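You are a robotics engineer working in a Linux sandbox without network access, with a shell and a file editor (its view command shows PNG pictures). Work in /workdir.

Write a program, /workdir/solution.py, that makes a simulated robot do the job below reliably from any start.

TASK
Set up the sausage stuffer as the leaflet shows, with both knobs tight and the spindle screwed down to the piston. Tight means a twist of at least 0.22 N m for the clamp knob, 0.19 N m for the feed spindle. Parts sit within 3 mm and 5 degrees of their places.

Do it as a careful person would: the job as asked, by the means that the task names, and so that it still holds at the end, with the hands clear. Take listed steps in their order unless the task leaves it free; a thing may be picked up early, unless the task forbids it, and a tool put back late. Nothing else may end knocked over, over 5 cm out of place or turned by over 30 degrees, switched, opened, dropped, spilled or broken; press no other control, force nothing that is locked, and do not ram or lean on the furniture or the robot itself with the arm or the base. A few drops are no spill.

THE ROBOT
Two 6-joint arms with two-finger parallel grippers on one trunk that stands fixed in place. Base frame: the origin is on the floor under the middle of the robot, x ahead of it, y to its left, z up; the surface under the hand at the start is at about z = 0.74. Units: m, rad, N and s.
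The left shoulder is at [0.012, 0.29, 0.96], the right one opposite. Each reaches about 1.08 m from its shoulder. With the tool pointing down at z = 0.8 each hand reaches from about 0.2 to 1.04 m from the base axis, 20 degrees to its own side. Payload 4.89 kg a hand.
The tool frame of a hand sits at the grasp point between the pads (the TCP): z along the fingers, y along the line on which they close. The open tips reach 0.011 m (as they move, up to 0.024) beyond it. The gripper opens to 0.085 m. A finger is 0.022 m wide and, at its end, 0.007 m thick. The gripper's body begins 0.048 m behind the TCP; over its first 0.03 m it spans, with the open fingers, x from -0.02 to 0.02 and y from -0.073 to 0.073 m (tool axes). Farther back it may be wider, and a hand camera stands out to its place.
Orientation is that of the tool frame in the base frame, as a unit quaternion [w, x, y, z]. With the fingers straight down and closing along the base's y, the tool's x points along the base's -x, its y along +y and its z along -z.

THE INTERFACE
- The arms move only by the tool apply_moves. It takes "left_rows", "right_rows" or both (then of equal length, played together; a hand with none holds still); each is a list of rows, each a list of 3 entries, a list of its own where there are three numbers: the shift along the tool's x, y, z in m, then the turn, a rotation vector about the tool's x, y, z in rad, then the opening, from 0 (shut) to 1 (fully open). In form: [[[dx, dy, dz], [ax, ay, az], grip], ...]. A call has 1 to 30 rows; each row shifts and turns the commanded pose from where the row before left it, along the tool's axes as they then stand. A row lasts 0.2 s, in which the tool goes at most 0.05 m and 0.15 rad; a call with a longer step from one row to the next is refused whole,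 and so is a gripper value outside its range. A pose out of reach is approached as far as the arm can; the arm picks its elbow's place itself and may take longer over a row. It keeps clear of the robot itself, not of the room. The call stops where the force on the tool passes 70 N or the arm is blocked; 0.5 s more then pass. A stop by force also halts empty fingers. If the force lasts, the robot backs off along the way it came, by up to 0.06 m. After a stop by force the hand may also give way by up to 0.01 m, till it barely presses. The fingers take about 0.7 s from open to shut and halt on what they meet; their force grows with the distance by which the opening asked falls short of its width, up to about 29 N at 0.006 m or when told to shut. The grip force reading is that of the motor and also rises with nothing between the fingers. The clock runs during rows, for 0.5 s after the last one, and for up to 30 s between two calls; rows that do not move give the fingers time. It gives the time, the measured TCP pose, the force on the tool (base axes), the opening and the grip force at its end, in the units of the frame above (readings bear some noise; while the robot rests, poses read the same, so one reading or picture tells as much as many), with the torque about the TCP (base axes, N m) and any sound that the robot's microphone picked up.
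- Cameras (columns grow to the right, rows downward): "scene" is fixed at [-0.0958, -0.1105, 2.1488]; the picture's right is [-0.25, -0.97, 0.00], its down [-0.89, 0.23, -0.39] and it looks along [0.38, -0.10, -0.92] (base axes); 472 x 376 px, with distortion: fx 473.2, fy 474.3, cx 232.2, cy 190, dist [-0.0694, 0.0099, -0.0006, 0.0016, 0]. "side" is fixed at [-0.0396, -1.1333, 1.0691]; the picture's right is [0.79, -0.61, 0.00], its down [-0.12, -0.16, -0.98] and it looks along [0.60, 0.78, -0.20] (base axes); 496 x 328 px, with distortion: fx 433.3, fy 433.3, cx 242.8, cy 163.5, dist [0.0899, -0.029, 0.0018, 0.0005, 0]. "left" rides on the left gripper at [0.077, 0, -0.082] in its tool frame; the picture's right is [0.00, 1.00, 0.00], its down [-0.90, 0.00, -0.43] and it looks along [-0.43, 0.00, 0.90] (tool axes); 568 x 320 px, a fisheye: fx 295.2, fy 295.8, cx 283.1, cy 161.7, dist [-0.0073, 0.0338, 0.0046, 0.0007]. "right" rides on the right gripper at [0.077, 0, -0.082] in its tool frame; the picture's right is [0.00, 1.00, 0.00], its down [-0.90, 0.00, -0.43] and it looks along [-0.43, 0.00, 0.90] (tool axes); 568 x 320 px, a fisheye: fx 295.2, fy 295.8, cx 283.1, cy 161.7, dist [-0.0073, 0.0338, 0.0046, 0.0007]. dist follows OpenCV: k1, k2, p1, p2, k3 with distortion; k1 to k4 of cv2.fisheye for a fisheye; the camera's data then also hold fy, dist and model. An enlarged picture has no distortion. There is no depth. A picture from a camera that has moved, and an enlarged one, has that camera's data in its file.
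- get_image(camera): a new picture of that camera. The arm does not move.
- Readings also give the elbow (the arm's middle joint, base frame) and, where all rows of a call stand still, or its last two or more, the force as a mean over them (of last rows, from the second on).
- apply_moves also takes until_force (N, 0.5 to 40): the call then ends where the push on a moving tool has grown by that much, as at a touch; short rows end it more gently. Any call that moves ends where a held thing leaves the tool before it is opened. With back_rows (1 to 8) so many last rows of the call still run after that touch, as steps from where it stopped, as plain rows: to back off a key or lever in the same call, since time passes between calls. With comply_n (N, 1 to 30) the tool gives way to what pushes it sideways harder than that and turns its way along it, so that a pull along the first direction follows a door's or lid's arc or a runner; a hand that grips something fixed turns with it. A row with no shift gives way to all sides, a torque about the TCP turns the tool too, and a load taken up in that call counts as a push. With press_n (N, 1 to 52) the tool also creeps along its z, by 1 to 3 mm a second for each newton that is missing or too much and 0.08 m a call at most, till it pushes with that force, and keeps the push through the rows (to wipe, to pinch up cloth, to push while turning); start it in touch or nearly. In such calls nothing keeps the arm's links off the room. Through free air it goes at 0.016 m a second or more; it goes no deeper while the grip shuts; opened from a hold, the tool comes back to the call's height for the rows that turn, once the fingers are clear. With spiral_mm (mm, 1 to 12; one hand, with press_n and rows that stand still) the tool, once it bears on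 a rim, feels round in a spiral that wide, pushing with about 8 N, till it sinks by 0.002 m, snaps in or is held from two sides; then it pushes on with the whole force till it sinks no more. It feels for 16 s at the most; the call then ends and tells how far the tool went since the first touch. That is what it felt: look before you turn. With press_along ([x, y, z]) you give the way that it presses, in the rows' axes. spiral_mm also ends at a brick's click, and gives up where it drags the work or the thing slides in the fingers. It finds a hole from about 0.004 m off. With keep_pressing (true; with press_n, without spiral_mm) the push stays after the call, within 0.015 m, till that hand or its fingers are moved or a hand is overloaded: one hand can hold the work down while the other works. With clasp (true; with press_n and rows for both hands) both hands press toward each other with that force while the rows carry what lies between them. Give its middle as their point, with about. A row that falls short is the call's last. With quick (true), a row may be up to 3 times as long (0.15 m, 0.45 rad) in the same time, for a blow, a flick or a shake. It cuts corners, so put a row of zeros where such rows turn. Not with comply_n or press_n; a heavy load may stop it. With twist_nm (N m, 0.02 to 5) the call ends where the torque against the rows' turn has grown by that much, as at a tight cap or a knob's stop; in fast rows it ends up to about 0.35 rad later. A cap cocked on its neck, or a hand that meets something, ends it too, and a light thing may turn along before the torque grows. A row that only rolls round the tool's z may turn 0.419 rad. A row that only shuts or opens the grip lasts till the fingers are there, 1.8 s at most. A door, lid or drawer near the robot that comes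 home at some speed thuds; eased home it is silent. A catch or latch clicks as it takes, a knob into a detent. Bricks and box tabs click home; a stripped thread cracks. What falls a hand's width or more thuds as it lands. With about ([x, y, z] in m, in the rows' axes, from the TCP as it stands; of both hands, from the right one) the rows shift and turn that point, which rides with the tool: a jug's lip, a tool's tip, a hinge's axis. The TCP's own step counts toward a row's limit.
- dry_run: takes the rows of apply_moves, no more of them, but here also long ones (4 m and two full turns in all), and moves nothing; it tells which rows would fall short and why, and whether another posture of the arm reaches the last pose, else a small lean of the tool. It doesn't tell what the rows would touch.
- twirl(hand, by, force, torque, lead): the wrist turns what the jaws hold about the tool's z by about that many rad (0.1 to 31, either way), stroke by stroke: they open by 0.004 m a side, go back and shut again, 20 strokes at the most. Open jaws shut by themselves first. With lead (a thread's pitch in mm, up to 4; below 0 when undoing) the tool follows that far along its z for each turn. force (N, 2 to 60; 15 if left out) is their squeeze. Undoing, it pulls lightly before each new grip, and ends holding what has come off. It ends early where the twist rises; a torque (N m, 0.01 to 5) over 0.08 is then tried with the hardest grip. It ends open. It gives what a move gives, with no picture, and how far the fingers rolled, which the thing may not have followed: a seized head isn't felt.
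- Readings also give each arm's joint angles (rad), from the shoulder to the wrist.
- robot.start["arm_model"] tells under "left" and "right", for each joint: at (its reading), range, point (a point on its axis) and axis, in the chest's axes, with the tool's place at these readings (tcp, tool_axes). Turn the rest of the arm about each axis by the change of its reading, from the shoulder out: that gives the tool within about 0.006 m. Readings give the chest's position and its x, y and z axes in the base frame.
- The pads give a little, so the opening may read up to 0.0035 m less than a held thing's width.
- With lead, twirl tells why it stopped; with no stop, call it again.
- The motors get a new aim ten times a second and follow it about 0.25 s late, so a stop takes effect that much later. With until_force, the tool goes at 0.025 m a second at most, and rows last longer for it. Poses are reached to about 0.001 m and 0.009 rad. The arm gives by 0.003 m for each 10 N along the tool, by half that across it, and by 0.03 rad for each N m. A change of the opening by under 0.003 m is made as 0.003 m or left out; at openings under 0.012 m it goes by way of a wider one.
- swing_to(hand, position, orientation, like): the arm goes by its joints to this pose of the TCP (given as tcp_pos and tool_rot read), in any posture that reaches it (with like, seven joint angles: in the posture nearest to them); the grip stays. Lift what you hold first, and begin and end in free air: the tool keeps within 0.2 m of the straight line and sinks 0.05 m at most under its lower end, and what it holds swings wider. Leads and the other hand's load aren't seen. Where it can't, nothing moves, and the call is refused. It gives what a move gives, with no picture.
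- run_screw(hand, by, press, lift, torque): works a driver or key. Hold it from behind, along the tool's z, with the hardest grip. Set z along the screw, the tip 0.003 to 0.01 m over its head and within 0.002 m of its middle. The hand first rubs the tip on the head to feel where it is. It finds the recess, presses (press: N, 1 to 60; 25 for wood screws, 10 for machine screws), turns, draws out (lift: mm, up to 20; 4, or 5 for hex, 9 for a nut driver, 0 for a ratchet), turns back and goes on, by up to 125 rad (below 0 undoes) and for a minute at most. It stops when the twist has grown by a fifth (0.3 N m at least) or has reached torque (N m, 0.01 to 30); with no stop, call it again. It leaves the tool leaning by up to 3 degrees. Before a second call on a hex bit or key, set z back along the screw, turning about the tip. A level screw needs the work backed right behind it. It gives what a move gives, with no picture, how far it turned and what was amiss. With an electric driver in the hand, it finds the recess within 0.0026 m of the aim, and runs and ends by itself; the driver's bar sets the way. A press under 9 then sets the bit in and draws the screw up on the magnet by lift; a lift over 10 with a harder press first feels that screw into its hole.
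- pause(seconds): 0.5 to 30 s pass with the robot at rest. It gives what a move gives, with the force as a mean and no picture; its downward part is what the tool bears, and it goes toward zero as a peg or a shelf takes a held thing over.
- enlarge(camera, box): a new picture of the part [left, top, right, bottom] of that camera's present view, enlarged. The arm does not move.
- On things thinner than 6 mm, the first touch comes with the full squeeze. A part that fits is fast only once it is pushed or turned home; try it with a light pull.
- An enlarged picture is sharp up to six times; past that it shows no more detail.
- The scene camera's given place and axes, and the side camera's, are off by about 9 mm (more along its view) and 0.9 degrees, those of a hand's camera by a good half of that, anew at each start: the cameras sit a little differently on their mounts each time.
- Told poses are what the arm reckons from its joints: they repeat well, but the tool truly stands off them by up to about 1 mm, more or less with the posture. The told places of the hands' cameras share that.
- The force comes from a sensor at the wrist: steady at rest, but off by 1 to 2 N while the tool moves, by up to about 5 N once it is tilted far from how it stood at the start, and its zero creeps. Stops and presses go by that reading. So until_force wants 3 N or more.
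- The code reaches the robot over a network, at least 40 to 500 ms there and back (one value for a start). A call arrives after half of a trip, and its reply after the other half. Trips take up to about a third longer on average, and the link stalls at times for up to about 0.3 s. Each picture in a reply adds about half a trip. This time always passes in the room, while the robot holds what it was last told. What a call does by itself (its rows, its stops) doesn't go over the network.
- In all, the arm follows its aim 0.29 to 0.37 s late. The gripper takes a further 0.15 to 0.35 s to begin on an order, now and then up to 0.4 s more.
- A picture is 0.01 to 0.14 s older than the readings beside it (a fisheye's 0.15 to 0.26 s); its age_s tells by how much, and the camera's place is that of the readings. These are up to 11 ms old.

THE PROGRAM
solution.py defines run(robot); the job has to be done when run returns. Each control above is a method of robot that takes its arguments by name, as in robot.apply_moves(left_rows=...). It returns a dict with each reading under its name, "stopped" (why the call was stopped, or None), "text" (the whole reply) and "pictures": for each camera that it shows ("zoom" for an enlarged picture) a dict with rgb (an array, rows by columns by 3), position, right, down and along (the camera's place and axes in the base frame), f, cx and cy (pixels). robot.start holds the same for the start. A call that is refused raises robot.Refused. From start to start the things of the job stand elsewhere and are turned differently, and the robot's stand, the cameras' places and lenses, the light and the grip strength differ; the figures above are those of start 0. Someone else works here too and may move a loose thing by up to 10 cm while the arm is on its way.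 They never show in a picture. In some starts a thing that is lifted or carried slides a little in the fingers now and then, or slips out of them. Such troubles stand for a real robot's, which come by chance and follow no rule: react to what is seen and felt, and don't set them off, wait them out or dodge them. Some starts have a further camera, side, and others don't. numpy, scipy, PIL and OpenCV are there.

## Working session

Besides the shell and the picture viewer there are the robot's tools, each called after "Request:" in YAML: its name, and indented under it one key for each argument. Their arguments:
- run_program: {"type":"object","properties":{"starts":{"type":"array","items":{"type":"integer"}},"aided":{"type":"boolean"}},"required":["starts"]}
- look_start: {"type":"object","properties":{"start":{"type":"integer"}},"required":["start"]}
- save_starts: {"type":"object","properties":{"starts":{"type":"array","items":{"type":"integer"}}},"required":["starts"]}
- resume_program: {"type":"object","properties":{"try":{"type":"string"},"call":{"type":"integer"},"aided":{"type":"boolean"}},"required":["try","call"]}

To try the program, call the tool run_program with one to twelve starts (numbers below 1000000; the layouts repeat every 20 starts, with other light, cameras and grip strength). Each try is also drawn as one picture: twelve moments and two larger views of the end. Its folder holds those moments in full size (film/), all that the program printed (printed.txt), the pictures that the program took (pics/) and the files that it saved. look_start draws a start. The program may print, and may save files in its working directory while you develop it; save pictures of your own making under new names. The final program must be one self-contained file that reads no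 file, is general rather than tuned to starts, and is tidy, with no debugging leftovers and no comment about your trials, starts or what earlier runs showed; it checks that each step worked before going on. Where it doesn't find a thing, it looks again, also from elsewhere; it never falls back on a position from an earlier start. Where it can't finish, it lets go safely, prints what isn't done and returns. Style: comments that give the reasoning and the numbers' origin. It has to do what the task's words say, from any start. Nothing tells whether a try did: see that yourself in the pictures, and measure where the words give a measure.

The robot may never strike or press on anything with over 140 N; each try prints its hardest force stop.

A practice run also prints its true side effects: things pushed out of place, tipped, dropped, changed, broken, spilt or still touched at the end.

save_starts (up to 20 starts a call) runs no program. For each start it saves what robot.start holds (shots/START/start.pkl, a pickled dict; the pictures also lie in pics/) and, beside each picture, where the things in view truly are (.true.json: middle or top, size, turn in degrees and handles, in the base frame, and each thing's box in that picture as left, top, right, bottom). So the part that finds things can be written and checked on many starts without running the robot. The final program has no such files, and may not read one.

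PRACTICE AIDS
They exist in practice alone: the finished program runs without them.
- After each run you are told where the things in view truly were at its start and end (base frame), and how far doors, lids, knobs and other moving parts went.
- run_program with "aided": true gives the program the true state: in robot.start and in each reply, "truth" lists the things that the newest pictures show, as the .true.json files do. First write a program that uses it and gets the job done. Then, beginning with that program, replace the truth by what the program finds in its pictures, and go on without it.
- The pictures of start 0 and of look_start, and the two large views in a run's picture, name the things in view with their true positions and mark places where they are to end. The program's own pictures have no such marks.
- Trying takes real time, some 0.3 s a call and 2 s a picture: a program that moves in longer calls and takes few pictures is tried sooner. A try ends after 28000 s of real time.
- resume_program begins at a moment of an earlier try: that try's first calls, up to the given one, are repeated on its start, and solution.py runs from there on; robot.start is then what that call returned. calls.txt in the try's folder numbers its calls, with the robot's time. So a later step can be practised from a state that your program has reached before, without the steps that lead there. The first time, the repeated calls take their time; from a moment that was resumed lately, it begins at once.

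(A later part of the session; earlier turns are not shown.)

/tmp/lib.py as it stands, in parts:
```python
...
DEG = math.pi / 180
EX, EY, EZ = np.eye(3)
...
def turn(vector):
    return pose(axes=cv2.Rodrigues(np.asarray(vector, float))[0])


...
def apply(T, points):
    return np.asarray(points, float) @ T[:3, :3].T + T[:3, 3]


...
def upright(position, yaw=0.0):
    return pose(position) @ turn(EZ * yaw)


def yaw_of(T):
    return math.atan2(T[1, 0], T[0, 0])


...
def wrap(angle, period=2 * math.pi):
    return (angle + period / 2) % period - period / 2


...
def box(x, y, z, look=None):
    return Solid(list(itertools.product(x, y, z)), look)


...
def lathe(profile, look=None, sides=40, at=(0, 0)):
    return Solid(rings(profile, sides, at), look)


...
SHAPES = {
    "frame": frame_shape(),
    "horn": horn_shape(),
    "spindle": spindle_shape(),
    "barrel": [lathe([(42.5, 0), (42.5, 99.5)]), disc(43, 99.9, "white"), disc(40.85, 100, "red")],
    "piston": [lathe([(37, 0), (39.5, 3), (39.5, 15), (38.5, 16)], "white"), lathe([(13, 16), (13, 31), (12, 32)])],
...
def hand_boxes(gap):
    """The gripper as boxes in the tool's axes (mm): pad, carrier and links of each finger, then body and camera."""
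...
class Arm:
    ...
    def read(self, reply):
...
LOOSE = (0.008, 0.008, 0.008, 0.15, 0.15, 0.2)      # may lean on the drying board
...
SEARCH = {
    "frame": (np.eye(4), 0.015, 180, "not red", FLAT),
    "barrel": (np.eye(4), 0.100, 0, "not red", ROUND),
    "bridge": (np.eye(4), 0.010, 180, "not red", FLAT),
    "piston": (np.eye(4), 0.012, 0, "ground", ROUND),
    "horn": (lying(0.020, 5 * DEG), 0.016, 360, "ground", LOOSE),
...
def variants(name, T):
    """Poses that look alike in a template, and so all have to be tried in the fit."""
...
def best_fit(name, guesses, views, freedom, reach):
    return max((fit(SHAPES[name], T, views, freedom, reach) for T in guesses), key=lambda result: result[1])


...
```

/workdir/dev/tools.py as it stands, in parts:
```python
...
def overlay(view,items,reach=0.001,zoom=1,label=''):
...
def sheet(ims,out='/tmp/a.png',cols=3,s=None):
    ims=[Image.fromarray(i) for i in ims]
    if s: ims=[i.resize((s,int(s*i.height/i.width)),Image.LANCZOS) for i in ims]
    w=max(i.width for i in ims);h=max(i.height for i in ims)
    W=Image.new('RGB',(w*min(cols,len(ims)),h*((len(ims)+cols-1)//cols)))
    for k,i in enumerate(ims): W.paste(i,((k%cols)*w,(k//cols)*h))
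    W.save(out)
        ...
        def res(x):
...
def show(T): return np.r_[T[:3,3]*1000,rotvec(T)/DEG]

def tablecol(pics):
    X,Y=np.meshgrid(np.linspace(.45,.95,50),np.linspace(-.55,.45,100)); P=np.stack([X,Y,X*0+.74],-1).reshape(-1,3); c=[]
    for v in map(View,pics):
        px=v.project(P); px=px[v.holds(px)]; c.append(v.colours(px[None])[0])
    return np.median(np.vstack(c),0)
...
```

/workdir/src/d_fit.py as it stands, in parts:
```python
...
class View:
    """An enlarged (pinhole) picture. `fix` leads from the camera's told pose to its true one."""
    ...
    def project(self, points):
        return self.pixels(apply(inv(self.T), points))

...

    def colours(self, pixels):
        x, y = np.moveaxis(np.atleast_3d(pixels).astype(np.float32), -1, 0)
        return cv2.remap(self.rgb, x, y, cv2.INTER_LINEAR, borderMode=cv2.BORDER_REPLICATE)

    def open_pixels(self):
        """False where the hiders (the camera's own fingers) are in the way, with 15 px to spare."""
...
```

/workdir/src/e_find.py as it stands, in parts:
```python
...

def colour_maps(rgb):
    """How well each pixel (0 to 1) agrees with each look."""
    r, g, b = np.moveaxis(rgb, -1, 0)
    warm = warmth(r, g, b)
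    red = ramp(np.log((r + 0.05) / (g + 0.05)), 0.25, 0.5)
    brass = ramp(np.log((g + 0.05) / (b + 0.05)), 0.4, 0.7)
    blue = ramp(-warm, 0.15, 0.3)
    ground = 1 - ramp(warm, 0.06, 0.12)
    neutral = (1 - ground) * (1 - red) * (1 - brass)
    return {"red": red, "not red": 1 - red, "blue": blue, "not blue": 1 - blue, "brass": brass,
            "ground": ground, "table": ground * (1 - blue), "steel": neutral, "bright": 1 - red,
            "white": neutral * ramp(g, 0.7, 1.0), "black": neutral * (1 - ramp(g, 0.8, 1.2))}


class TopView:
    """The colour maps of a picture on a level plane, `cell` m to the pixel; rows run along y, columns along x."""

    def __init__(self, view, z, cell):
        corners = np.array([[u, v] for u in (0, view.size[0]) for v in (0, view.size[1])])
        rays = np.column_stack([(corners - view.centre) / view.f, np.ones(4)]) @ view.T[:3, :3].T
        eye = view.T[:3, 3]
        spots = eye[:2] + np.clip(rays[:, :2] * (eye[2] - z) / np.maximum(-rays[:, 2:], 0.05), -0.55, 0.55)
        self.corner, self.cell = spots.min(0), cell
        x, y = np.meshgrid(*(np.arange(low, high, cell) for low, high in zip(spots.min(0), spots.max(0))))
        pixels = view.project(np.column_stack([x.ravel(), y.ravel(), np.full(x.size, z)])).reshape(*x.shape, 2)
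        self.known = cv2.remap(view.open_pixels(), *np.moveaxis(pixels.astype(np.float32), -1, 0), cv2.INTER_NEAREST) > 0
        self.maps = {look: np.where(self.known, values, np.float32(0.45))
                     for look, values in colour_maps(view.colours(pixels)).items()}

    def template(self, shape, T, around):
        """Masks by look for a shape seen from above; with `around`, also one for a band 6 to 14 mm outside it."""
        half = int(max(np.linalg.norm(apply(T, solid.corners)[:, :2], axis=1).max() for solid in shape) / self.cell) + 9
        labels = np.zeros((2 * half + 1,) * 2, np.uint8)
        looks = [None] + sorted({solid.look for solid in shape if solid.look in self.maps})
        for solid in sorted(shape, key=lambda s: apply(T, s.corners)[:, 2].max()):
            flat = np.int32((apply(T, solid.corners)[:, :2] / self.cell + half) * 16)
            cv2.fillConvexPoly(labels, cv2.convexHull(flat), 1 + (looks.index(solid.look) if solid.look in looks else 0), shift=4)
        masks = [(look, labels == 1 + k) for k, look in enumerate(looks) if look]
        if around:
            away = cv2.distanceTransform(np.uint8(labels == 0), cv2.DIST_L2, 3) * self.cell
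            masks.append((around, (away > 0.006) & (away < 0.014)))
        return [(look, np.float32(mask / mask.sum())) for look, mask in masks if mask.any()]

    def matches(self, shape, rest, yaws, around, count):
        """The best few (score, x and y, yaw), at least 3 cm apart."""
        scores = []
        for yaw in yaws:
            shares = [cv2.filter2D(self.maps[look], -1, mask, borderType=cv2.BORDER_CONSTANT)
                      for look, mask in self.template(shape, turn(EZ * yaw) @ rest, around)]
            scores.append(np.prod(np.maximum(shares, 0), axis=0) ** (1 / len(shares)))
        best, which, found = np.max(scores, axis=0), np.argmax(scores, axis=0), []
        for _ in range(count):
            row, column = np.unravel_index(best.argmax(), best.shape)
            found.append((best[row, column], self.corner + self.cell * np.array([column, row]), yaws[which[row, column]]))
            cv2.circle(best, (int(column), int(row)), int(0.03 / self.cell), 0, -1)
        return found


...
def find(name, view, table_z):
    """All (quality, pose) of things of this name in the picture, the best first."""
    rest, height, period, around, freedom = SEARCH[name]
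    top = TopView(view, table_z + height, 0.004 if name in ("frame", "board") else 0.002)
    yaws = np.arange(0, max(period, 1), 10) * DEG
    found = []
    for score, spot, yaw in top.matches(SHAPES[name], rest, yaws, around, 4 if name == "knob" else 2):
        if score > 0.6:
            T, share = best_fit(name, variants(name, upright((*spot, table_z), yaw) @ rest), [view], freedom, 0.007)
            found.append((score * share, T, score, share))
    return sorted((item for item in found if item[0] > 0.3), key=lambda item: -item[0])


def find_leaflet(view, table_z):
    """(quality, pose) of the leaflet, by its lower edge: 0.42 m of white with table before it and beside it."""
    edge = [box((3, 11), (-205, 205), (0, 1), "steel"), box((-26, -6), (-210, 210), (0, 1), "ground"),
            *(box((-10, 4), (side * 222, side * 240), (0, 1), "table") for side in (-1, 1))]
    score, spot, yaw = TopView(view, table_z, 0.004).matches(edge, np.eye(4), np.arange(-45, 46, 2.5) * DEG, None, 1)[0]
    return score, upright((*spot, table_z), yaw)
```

```bash
cd /workdir && ls start0/pics shots/0 shots/0/pics; cat shots/0/pics/*scene.true.json | python3 -c "
import json,sys
d=json.load(sys.stdin)
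print(type(d))
for t in (d if isinstance(d,list) else d.get('things',d)): print(t)
"; cat runs/005_start0/log.txt | cut -c1-260 | head -30
```

```text
shots/0:
pics
start.pkl

shots/0/pics:
000_left.json
000_left.png
000_left.true.json
000_right.json
000_right.png
000_right.true.json
000_scene.json
000_scene.png
000_scene.true.json
000_side.json
000_side.png
000_side.true.json

start0/pics:
000_left.json
000_left.png
000_right.json
000_right.png
000_scene.json
000_scene.png
000_side.json
000_side.png
<class 'dict'>
{'name': 'stuffer frame', 'centre': [0.484, -0.242, 0.834], 'size': [0.2, 0.16, 0.188], 'yaw': 177.0, 'tilt': 0, 'foot_top_z': [0.74, 0.928], 'box': [197, 140, 257, 220]}
{'name': 'stuffing horn', 'centre': [0.328, -0.534, 0.753], 'size': [0.036, 0.112, 0.036], 'yaw': -136.0, 'tilt': 5, 'foot_top_z': [0.73, 0.776], 'box': [318, 189, 343, 224]}
{'name': 'filled barrel', 'centre': [0.449, -0.044, 0.79], 'size': [0.086, 0.086, 0.1], 'yaw': -145.0, 'tilt': 0, 'foot_top_z': [0.74, 0.84], 'box': [151, 187, 183, 225]}
{'name': 'piston', 'centre': [0.674, -0.023, 0.756], 'size': [0.079, 0.079, 0.032], 'yaw': 47.0, 'tilt': 0, 'foot_top_z': [0.74, 0.772], 'box': [137, 140, 161, 162]}
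{'name': 'bridge', 'centre': [0.417, 0.116, 0.747], 'size': [0.176, 0.034, 0.014], 'yaw': 37.0, 'tilt': 0, 'foot_top_z': [0.74, 0.754], 'box': [96, 212, 145, 255]}
{'name': 'clamp knob', 'centre': [0.48, -0.534, 0.75], 'size': [0.034, 0.034, 0.02], 'yaw': 2.0, 'tilt': 0, 'foot_top_z': [0.74, 0.76], 'box': [308, 161, 319, 172]}
{'name': 'clamp knob', 'centre': [0.318, -0.238, 0.75], 'size': [0.034, 0.034, 0.02], 'yaw': -114.0, 'tilt': 0, 'foot_top_z': [0.74, 0.76], 'box': [233, 229, 245, 240]}
{'name': 'feed spindle', 'centre': [0.35, -0.424, 0.766], 'size': [0.1, 0.03, 0.108], 'yaw': -168.0, 'tilt': 94, 'foot_top_z': [0.747, 0.784], 'box': [273, 200, 310, 230]}
{'name': 'drying board', 'centre': [0.436, -0.427, 0.759], 'size': [0.09, 0.22, 0.038], 'yaw': -97.0, 'tilt': 0, 'foot_top_z': [0.74, 0.778], 'box': [267, 155, 306, 221]}
{'name': 'leaflet', 'centre': [0.74, -0.588, 0.873], 'size': [0.42, 0.193, 0.265], 'yaw': -92.0, 'tilt': 0, 'foot_top_z': [0.74, 1.005], 'box': [240, 24, 377, 134]}
1 apply_moves {'left_rows': 8} t=2.4 p=[0.5516, 0.0957, 1.2005] F=[0.1, -0.1, -0.3] M=[0.01, 0.02, 0.0] gap=0.0853 g=0.3 q6=0.354  
2 apply_moves {'right_rows': 8} t=4.8 p=[0.4603, -0.4548, 1.2001] F=[0.1, 0.3, 0.1] M=[-0.03, 0.01, -0.01] gap=0.0853 g=0.1 q6=-0.428  
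3 apply_moves {'right_rows': 13} t=8.2 p=[0.7206, -0.2805, 1.1991] F=[0.1, 0.25, 0.57] M=[-0.01, -0.03, 0.01] gap=0.0853 g=0.0 q6=0.007  
4 enlarge {'camera': 'right', 'box': [40, 0, 330, 215]}   
5 enlarge {'camera': 'right', 'box': [238, 0, 528, 215]}   
6 apply_moves {'right_rows': 12} t=11.9 p=[0.4798, -0.2801, 1.2001] F=[0.17, -0.39, 0.47] M=[0.08, 0.06, -0.01] gap=0.0853 g=0.1 q6=0.014  
7 enlarge {'camera': 'right', 'box': [40, 0, 330, 215]}   
8 enlarge {'camera': 'right', 'box': [238, 0, 528, 215]}   
9 apply_moves {'left_rows': 11} t=15.5 p=[0.7205, 0.2606, 1.1998] F=[0.08, -0.06, -0.1] M=[0.04, -0.01, -0.01] gap=0.0853 g=0.0 q6=0.038  
10 enlarge {'camera': 'left', 'box': [40, 0, 330, 215]}   
11 enlarge {'camera': 'left', 'box': [238, 0, 528, 215]}   
12 apply_moves {'left_rows': 12} t=19.3 p=[0.4804, 0.2598, 1.2012] F=[-0.05, -0.11, -0.23] M=[0.03, 0.02, -0.01] gap=0.0853 g=0.1 q6=0.063  
13 enlarge {'camera': 'left', 'box': [40, 0, 330, 215]}   
14 enlarge {'camera': 'left', 'box': [238, 0, 528, 215]}   
15 apply_moves {'left_rows': 5} t=21.7 p=[0.4196, 0.2795, 1.1996] F=[0.6, -0.2, -0.2] M=[0.04, 0.11, 0.0] gap=0.0853 g=0.0 q6=0.017  
16 apply_moves {'right_rows': 9} t=24.3 p=[0.4739, -0.2424, 1.0503] F=[0.45, -0.09, 0.91] M=[0.04, 0.01, 0.01] gap=0.0853 g=0.0 q6=0.103  
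17 enlarge {'camera': 'right', 'box': [166, 0, 402, 223]}   
18 apply_moves {'right_rows': 19} t=29.2 p=[0.4871, -0.2321, 1.0501] F=[0.21, -0.09, 0.22] M=[0.0, -0.02, -0.01] gap=0.0853 g=0.0 q6=2.044  
19 enlarge {'camera': 'right', 'box': [165, 0, 402, 223]}   
20 apply_moves {'right_rows': 30} t=36.4 p=[0.4877, -0.2515, 1.0501] F=[-0.2, 0.4, -0.1] M=[-0.05, -0.04, -0.01] gap=0.0853 g=0.0 q6=-1.798  
21 apply_moves {'right_rows': 3} t=37.8 p=[0.4876, -0.2524, 1.0498] F=[0.77, 0.56, 0.19] M=[-0.09, 0.15, 0.0] gap=0.0853 g=0.1 q6=-1.841  
22 enlarge {'camera': 'right', 'box': [166, 0, 402, 224]}   
23 apply_moves {'right_rows': 29} t=44.7 p=[0.3262, -0.5234, 1.0499] F=[0.25, 0.72, 0.31] M=[-0.13, 0.04, 0.01] gap=0.0853 g=0.0 q6=0.536  
24 enlarge {'camera': 'right', 'box': [166, 0, 403, 226]}   
25 apply_moves {'right_rows': 15} t=48.8 p=[0.4698, -0.534, 1.0501] F=[-0.42, -0.69, 0.13] M=[0.13, -0.09, 0.01] gap=0.0853 g=0.1 q6=-0.588  
26 enlarge {'camera': 'right', 'box': [166, 0, 403, 223]}   
27 apply_moves {'right_rows': 15} t=52.9 p=[0.3166, -0.228, 1.0501] F=[-0.37, 0.43, 0.54] M=[-0.02, 0.03, 0.0] gap=0.0853 g=0.1 q6=1.604  
28 enlarge {'camera': 'right', 'box': [165, 0, 401, 223]}   
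29 apply_moves {'right_rows': 10} t=56.0 p=[0.347, -0.4146, 1.0502] F=[0.75, 0.54, 1.08] M=[-0.09, 0.15, -0.01] gap=0.0853 g=0.1 q6=0.934  
30 enlarge {'camera': 'right', 'box': [166, 0, 402, 223]}   
```

View /workdir/start0/pics/000_scene.png

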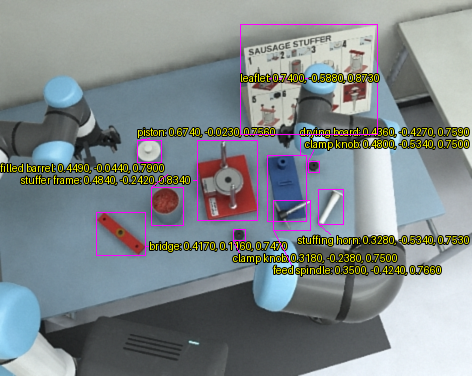

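```bash
cd /workdir && cat > /tmp/t1.py <<'E'
exec(open('/workdir/dev/tools.py').read())
V,T0=pickle.load(open('/workdir/runs/005_start1/views.pkl','rb'))
sheet([v['rgb'] for v in V[:12]],cols=4,s=480)
print([v['tag'] for v in V])
for t in T0: print(t['name'],t['centre'],t['yaw'],t['tilt'])
E
python3 /tmp/t1.py
```

```text
['survey', 'survey', 'survey', 'survey', 'survey', 'survey', 'survey', 'survey', 'frame', 'frame', 'frame', 'horn', 'knob', 'knob', 'spindle', 'barrel', 'piston', 'bridge']
stuffer frame [0.608, 0.093, 0.834] 167.0 0
stuffing horn [0.409, -0.116, 0.757] 38.0 1
filled barrel [0.407, 0.009, 0.79] -92.0 0
piston [0.543, 0.388, 0.756] -89.0 0
bridge [0.393, 0.251, 0.747] -112.0 0
clamp knob [0.666, -0.345, 0.75] 65.0 0
clamp knob [0.636, -0.069, 0.75] 67.0 0
feed spindle [0.388, -0.388, 0.752] 63.0 84
drying board [0.5, -0.17, 0.759] -90.0 0
leaflet [0.877, -0.233, 0.873] -85.0 0
```

View /tmp/a.png

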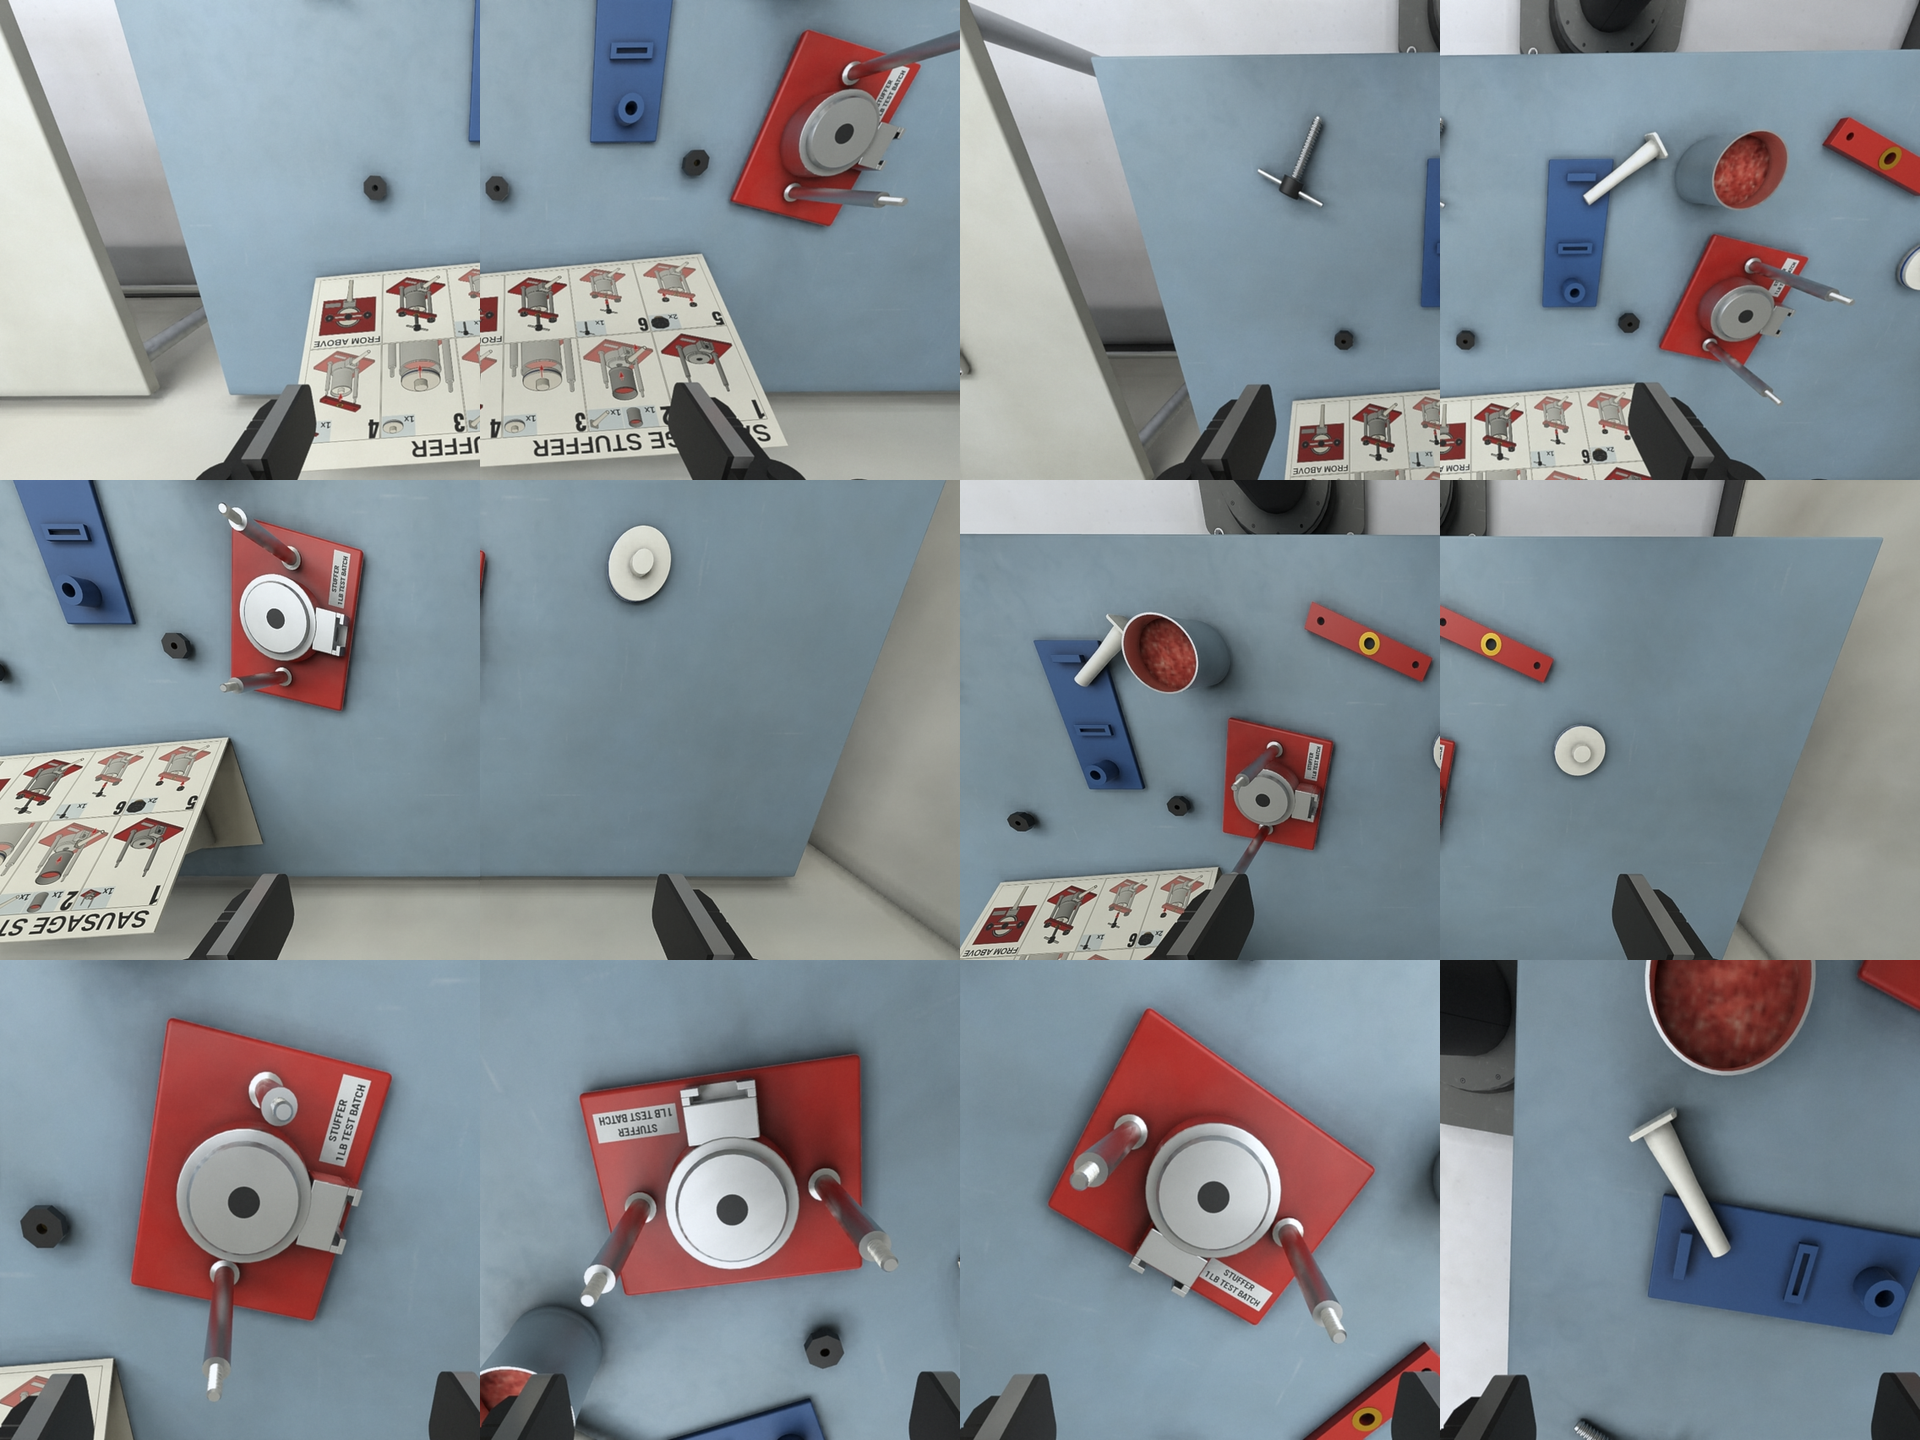

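```bash
cd /workdir && python3 - <<'E'
import re
s=open('src/e_find.py').read()
old=s[s.index('class TopView:'):s.index('    def matches(')]
new='''class TopView:
    """The colour maps of some pictures on a level plane, `cell` m to the pixel; rows run along y, columns along x."""

    def __init__(self, views, z, cell):
        spots = np.vstack([view.footprint(z) for view in views])
        self.corner, self.cell = spots.min(0), cell
        x, y = np.meshgrid(*(np.arange(low, high, cell) for low, high in zip(spots.min(0), spots.max(0))))
        sums, count = {}, np.zeros(x.shape, np.float32)
        for view in views:
            pixels = view.project(np.column_stack([x.ravel(), y.ravel(), np.full(x.size, z)])).reshape(*x.shape, 2)
            known = cv2.remap(view.open_pixels(), *np.moveaxis(pixels.astype(np.float32), -1, 0), cv2.INTER_NEAREST)
            count += known
            for look, values in colour_maps(view.colours(pixels)).items():
                sums[look] = sums.get(look, 0) + values * known
        # What no picture shows counts neither for nor against a match.
        self.maps = {look: np.where(count > 0, total / np.maximum(count, 1), np.float32(0.45)) for look, total in sums.items()}

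    def template(self, shape, T, around):
        """Masks by look for a shape seen from above; with `around`, also one for a band 6 to 14 mm outside it."""
        half = int(max(np.linalg.norm(apply(T, solid.corners)[:, :2], axis=1).max() for solid in shape) / self.cell) + 9
        labels = np.zeros((2 * half + 1,) * 2, np.uint8)
        looks = [None] + sorted({solid.look for solid in shape if solid.look in self.maps})
        for solid in sorted(shape, key=lambda s: apply(T, s.corners)[:, 2].max()):
            flat = np.int32((apply(T, solid.corners)[:, :2] / self.cell + half) * 16)
            cv2.fillConvexPoly(labels, cv2.convexHull(flat), 1 + (looks.index(solid.look) if solid.look in looks else 0), shift=4)
        masks = [(look, labels == 1 + k) for k, look in enumerate(looks) if look]
        if around:
            away = cv2.distanceTransform(np.uint8(labels == 0), cv2.DIST_L2, 3) * self.cell
            masks.append((around, (away > 0.006) & (away < 0.014)))
        return [(look, np.float32(mask / mask.sum())) for look, mask in masks if mask.any()]

'''
s=s.replace(old,new)
s=s.replace('''    top = TopView(view, table_z + height, 0.004 if name in ("frame", "board") else 0.002)''','''    top = TopView([view], table_z + height, 0.004 if name in ("frame", "board") else 0.002)''')
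s=s.replace('''top.matches(SHAPES[name], rest''','''top.matches(TEMPLATES.get(name, SHAPES[name]), rest''')
s=s.replace('''def colour_maps(rgb):''','''# Of the frame only the plate's border counts: what stands on it shows elsewhere from every viewpoint.
TEMPLATES = {"frame": [box((-99, 99), (-84, 74), (0, 15), "red"), lathe([(60, 0), (60, 16)])]}


def colour_maps(rgb):''')
s=s.replace('def find_leaflet(view, table_z)','def find_leaflet(views, table_z)').replace('TopView(view, table_z, 0.004)','TopView(views, table_z, 0.004)')
open('src/e_find.py','w').write(s)
s=open('src/d_fit.py').read()
s=s.replace('''    def colours(self, pixels):''','''    def footprint(self, z):
        """Where the picture's corners lie on a level plane, up to 0.55 m from under the camera."""
        corners = np.array([[u, v] for u in (0, self.size[0]) for v in (0, self.size[1])])
        rays = np.column_stack([(corners - self.centre) / self.f, np.ones(4)]) @ self.T[:3, :3].T
        return self.T[:2, 3] + np.clip(rays[:, :2] * (self.T[2, 3] - z) / np.maximum(-rays[:, 2:], 0.05), -0.55, 0.55)

    def colours(self, pixels):''')
open('src/d_fit.py','w').write(s)
E
cat > /tmp/t.py <<'E'
exec(open('/workdir/dev/tools.py').read())
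import time
np.set_printoptions(precision=2)
names=sys.argv[1].split(',')
for s in map(int,sys.argv[2:]):
    V,T0=pickle.load(open(f'/workdir/runs/005_start{s}/views.pkl','rb'))
    tc={'right':tablecol(V[:4]),'left':tablecol(V[4:8])}
    hid=[box(*b) for b in hand_boxes(0.085)[:-1]]
    t0=time.time(); res={n:[] for n in names}; W=[]
    for v in V[:8]:
        w=View(v,hiders=[(hid,v['T'])],table_colour=tc[v['side']]); W.append(w)
        for n in names:
            for q,T,sc,sh in find(n,w,0.74):
                c=apply(T,np.vstack([x.corners for x in SHAPES[n]])); c=(c.min(0)+c.max(0))/2
                d=min(np.linalg.norm(c[:2]-t['centre'][:2]) for t in T0 if n in t['name'])
                ok=d<0.035
                if n=='frame': ok=ok and abs(wrap(yaw_of(T)-T0[0]['yaw']*DEG))<0.1
                res[n].append((ok,round(float(sc),2),round(sh,2)))
    q,T=find_leaflet(W,0.74); t=[t for t in T0 if 'leaf' in t['name']][0]
    print('==',s,round(time.time()-t0),'s', 'leaf',round(float(q),2),apply(T,[.096,0,0])[:2]-t['centre'][:2],round(yaw_of(T)/DEG-90-t['yaw']),end=' ')
    for n in res:
        g=sorted([r[1:] for r in res[n] if r[0]],key=lambda r:-r[0]*r[1]); b=sorted([r[1:] for r in res[n] if not r[0]],key=lambda r:-r[0]*r[1])
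        print(f' {n} {g[0] if g else None}x{len(g)}',f'BAD{b[0]}' if b else '',end=';')
    print()
E
(python3 /tmp/t.py frame,spindle 0 1 2 3 4 5 > /tmp/o1 & python3 /tmp/t.py frame,spindle 6 7 8 9 14 17 > /tmp/o2; wait); cat /tmp/o1 /tmp/o2
```

```text
== 0 9 s leaf 0.97 [-0.   -0.01] 0  frame (0.88, 0.88)x2 ; spindle (0.78, 0.73)x1 ;
== 1 8 s leaf 0.98 [-0.01  0.  ] 0  frame (0.86, 0.94)x4 ; spindle Nonex0 ;Traceback (most recent call last):
  File "/tmp/t.py", line 19, in <module>
    q,T=find_leaflet(W,0.74); t=[t for t in T0 if 'leaf' in t['name']][0]
                                ~~~~~~~~~~~~~~~~~~~~~~~~~~~~~~~~~~~~~~^^^
IndexError: list index out of range
Traceback (most recent call last):
  File "/tmp/t.py", line 19, in <module>
    q,T=find_leaflet(W,0.74); t=[t for t in T0 if 'leaf' in t['name']][0]
                                ~~~~~~~~~~~~~~~~~~~~~~~~~~~~~~~~~~~~~~^^^
IndexError: list index out of range
```

```bash
cd /workdir && sed -i "s/t=\[t for t in T0 if 'leaf' in t\['name'\]\]\[0\]/t=([t for t in T0 if 'leaf' in t['name']]+[{'centre':[0,0],'yaw':0}])[0]/" /tmp/t.py
(python3 /tmp/t.py frame,spindle 2 3 4 5 > /tmp/o1 & python3 /tmp/t.py frame,spindle 6 7 8 9 14 17 > /tmp/o2; wait); cat /tmp/o1 /tmp/o2
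cat > /tmp/t1.py <<'E'
exec(open('/workdir/dev/tools.py').read())
V,T0=pickle.load(open('/workdir/runs/005_start1/views.pkl','rb'))
tc=tablecol(V[:4]); w=View(V[2],table_colour=tc)
top=TopView([w],0.754,0.002)
rest=SEARCH['spindle'][0]
m=top.matches(SHAPES['spindle'],rest,np.arange(0,360,10)*DEG,'ground',3); print(m)
ims=[]
for sc,spot,yaw in m[:1]:
    T,sh=best_fit('spindle',variants('spindle',upright((*spot,0.74),yaw)@rest),[w],LOOSE,0.007); print(sh,show(T))
    im=overlay(w,[(SHAPES['spindle'],T)],zoom=3); ims.append(im[350:800,950:1400])
c=((np.array([0.388,-0.388])-top.corner)/0.002).astype(int)
for k in('steel','black','ground'):
    ims.append(cv2.cvtColor(cv2.resize((top.maps[k][c[1]-45:c[1]+45,c[0]-45:c[0]+45]*255).astype(np.uint8),None,fx=5,fy=5,interpolation=0),cv2.COLOR_GRAY2RGB))
sheet(ims,cols=4)
E
python3 /tmp/t1.py
```

```text
== 2 8 s leaf 0.97 [ 0.98 -0.24] -88  frame (0.91, 0.86)x1 BAD(0.84, 0.51); spindle (0.76, 0.79)x4 ;
== 3 8 s leaf 0.97 [ 0.99 -0.33] -90  frame (0.87, 0.9)x3 BAD(0.91, 0.47); spindle (0.76, 0.89)x4 ;
== 4 9 s leaf 0.99 [ 0. -0.] 0  frame (0.85, 0.94)x2 BAD(0.72, 0.66); spindle (0.77, 0.89)x4 ;
== 5 9 s leaf 0.88 [ 0.99 -0.23] -78  frame (0.87, 0.93)x4 ; spindle (0.74, 0.98)x2 ;
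== 6 8 s leaf 0.95 [ 1.03 -0.18] -85  frame (0.81, 0.95)x4 ; spindle (0.76, 0.96)x2 BAD(0.66, 0.48);
== 7 8 s leaf 0.85 [ 1.07 -0.3 ] -95  frame (0.86, 0.93)x4 ; spindle (0.79, 0.88)x4 ;
== 8 9 s leaf 0.98 [ 1.   -0.36] -102  frame (0.88, 0.92)x3 BAD(0.72, 0.54); spindle (0.81, 0.92)x2 ;
== 9 9 s leaf 0.97 [ 0.01 -0.01] -2  frame (0.88, 0.89)x4 BAD(0.88, 0.46); spindle (0.78, 0.97)x3 ;
== 14 8 s leaf 0.99 [ 1.01 -0.39] -85  frame (0.86, 0.94)x4 ; spindle (0.74, 0.95)x4 ;
== 17 8 s leaf 0.99 [ 0. -0.] 0  frame (0.87, 0.92)x4 ; spindle (0.79, 0.76)x2 ;
[(np.float32(0.80037427), array([ 0.816, -0.579]), np.float64(2.0943951023931953)), (np.float32(0.7825706), array([ 0.858, -0.479]), np.float64(3.3161255787892263)), (np.float32(0.7391333), array([ 0.786, -0.583]), np.float64(1.5707963267948966))]
0.20689655172413793 [ 812.091 -576.061  745.479   42.675 -111.376 -121.637]
```

View /tmp/a.png

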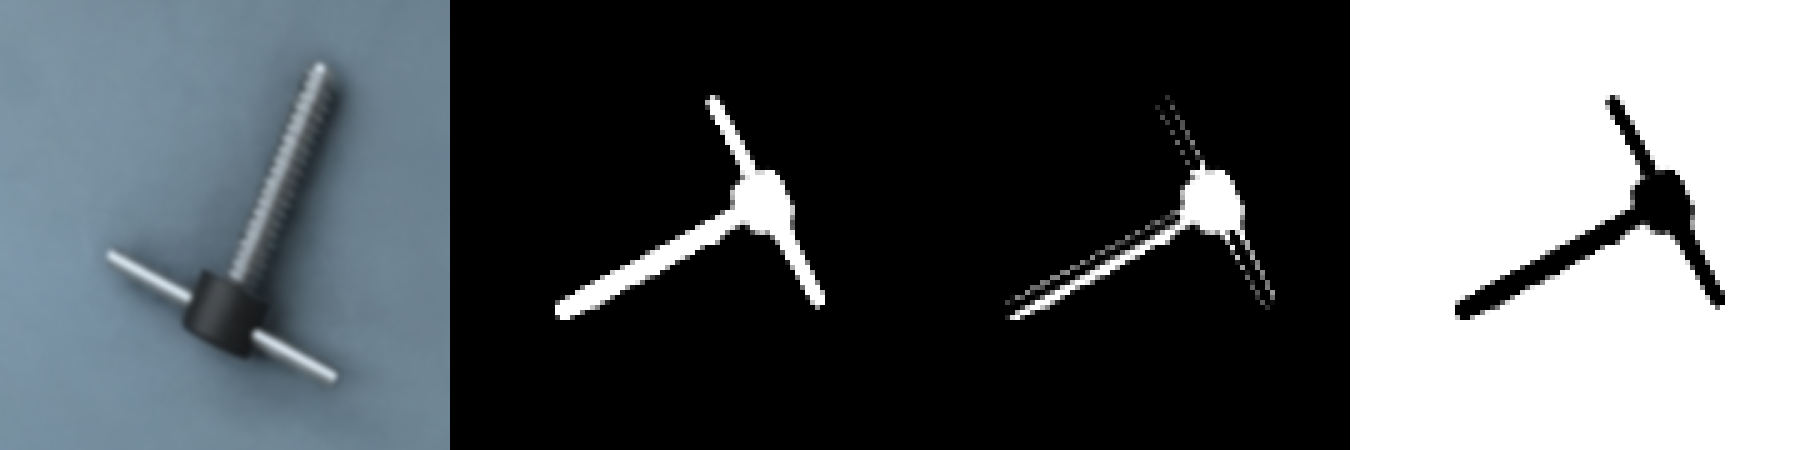

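```bash
cd /workdir && python3 - <<'E'
s=open('src/e_find.py').read()
old=s[s.index('    def template('):s.index('        best, which, found')]
new='''    def template(self, shape, T, around):
        """Masks by look for a shape seen from above; with `around`, also one for a band 6 to 14 mm outside it."""
        size = 2 * int(max(np.linalg.norm(apply(T, solid.corners)[:, :2], axis=1).max() for solid in shape) / self.cell) + 19
        fine = self.cell / 3
        labels = np.zeros((3 * size, 3 * size), np.uint8)
        looks = [None] + sorted({solid.look for solid in shape if solid.look in self.maps})
        for solid in sorted(shape, key=lambda s: apply(T, s.corners)[:, 2].max()):
            flat = np.int32(np.round(apply(T, solid.corners)[:, :2] / fine) + 3 * size // 2)
            cv2.fillConvexPoly(labels, cv2.convexHull(flat), 1 + (looks.index(solid.look) if solid.look in looks else 0))
        masks = [(look, labels == 1 + k) for k, look in enumerate(looks) if look]
        if around:
            away = cv2.distanceTransform(np.uint8(labels == 0), cv2.DIST_L2, 3) * fine
            masks.append((around, (away > 0.006) & (away < 0.014)))
        # Cells on a mask's border count little, since the shape's tilt and the viewpoint shift it.
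        masks = [(look, cv2.resize(np.float32(mask), (size, size), interpolation=cv2.INTER_AREA) ** 4) for look, mask in masks]
        return [(look, mask / mask.sum()) for look, mask in masks]

    def matches(self, shape, rest, yaws, around, count):
        """The best few (score, x and y, yaw), at least 3 cm apart. The mask that agrees least gives the score."""
        scores = [np.min([cv2.filter2D(self.maps[look], -1, mask, borderType=cv2.BORDER_CONSTANT)
                          for look, mask in self.template(shape, turn(EZ * yaw) @ rest, around)], axis=0) for yaw in yaws]
'''
s=s.replace(old,new).replace('if score > 0.6','if score > 0.5')
open('src/e_find.py','w').write(s)
E
A=frame,spindle,barrel,bridge,piston,horn,knob,board
(python3 /tmp/t.py $A 0 1 2 3 4 5 > /tmp/o1 & python3 /tmp/t.py $A 6 7 8 9 14 17 > /tmp/o2; wait); cat /tmp/o1 /tmp/o2 | sed 's/, /,/g'
```

```text
== 0 20 s leaf 0.93 [-0.01 -0.01] 0  frame (0.85,0.88)x2 ; spindle (0.76,0.7)x1 ; barrel (0.79,0.85)x2 ; bridge (0.96,1.0)x2 ; piston (1.0,0.82)x4 ; horn (0.98,1.0)x2 ; knob (0.92,0.95)x5 BAD(0.78,0.73); board (0.88,0.87)x2 ;
== 1 21 s leaf 0.97 [-0.  0.] 0  frame (0.78,0.94)x4 ; spindle (0.69,0.72)x1 ; barrel (0.72,0.84)x1 ; bridge (0.95,1.0)x3 ; piston (0.98,0.62)x2 ; horn (0.96,0.96)x4 BAD(0.63,0.52); knob (0.79,1.0)x8 BAD(0.67,0.63); board (0.9,0.54)x2 BAD(0.68,0.46);
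== 2 21 s leaf 0.98 [ 0.98 -0.25] -85  frame (0.83,0.9)x4 BAD(0.73,0.51); spindle (0.72,0.79)x4 ; barrel (0.72,1.0)x3 ; bridge (0.94,1.0)x3 ; piston (0.91,0.79)x2 ; horn (0.96,1.0)x4 BAD(0.64,0.49); knob (0.92,0.95)x10 BAD(0.8,0.72); board (0.99,0.94)x6 ;
== 3 21 s leaf 0.99 [ 1.   -0.33] -90  frame (0.85,0.87)x4 ; spindle (0.76,0.89)x4 ; barrel (0.92,0.8)x2 ; bridge (0.96,0.99)x4 ; piston (1.0,0.79)x2 ; horn (0.91,1.0)x8 ; knob (0.89,1.0)x8 BAD(0.8,0.78); board (0.79,0.98)x8 ;
== 4 20 s leaf 1.0 [ 0. -0.] 0  frame (0.76,0.94)x2 BAD(0.65,0.66); spindle (0.77,0.89)x4 ; barrel (0.7,0.73)x3 ; bridge (0.95,1.0)x4 ; piston (0.99,0.82)x4 ; horn (0.98,0.95)x8 ; knob (0.94,1.0)x9 BAD(0.82,0.82); board (1.0,1.0)x7 BAD(0.8,0.53);
== 5 20 s leaf 0.84 [ 0.99 -0.22] -78  frame (0.79,0.93)x4 ; spindle (0.72,0.98)x3 ; barrel (0.62,0.99)x3 ; bridge (0.99,1.0)x4 ; piston (0.98,0.86)x4 ; horn (0.97,1.0)x8 ; knob (0.91,0.88)x9 BAD(0.73,0.69); board (0.84,0.87)x5 BAD(0.76,0.55);
== 6 22 s leaf 0.96 [ 1.03 -0.17] -85  frame (0.73,0.95)x4 ; spindle (0.73,0.96)x3 BAD(0.63,0.48); barrel (0.89,0.97)x2 BAD(0.65,0.5); bridge (0.98,1.0)x2 ; piston (0.99,1.0)x6 ; horn (0.97,1.0)x8 ; knob (0.95,0.89)x9 BAD(0.77,0.74); board (0.82,0.65)x4 ;
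== 7 21 s leaf 0.79 [ 1.08 -0.26] -95  frame (0.79,0.91)x4 ; spindle (0.79,0.88)x5 ; barrel (0.71,0.97)x3 ; bridge (0.98,1.0)x4 ; piston (1.0,1.0)x4 ; horn (0.96,1.0)x4 ; knob (0.91,1.0)x8 BAD(0.82,0.88); board (0.98,0.99)x8 ;
== 8 22 s leaf 0.99 [ 1.   -0.35] -102  frame (0.82,0.92)x3 BAD(0.62,0.54); spindle (0.81,0.92)x2 ; barrel (0.78,0.92)x3 ; bridge (0.94,0.99)x4 ; piston (1.0,0.61)x3 ; horn (0.97,0.98)x4 ; knob (0.89,1.0)x10 BAD(0.81,0.73); board (0.96,0.88)x7 BAD(0.85,0.62);
== 9 20 s leaf 0.99 [ 0.01 -0.01] 0  frame (0.82,0.89)x4 BAD(0.82,0.47); spindle (0.77,0.97)x3 ; barrel (0.8,0.94)x2 ; bridge (0.98,1.0)x6 ; piston (0.99,1.0)x4 ; horn (0.98,1.0)x11 ; knob (0.89,1.0)x4 BAD(0.8,0.81); board (0.95,1.0)x8 ;
== 14 21 s leaf 1.0 [ 1.01 -0.39] -85  frame (0.78,0.94)x4 ; spindle (0.71,0.97)x4 ; barrel (0.58,1.0)x1 ; bridge (0.99,1.0)x6 ; piston (1.0,0.74)x2 ; horn (0.99,0.98)x11 BAD(0.63,0.51); knob (0.81,1.0)x5 BAD(0.77,0.75); board (0.85,0.96)x9 BAD(0.69,0.44);
== 17 20 s leaf 1.0 [0. 0.] 0  frame (0.8,0.92)x4 ; spindle (0.77,0.76)x6 ; barrel (0.83,0.92)x3 ; bridge (0.94,1.0)x2 ; piston (0.99,1.0)x4 ; horn (0.95,1.0)x4 ; knob (0.82,1.0)x4 BAD(0.78,0.81); board (0.84,0.89)x7 BAD(0.75,0.66);
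```

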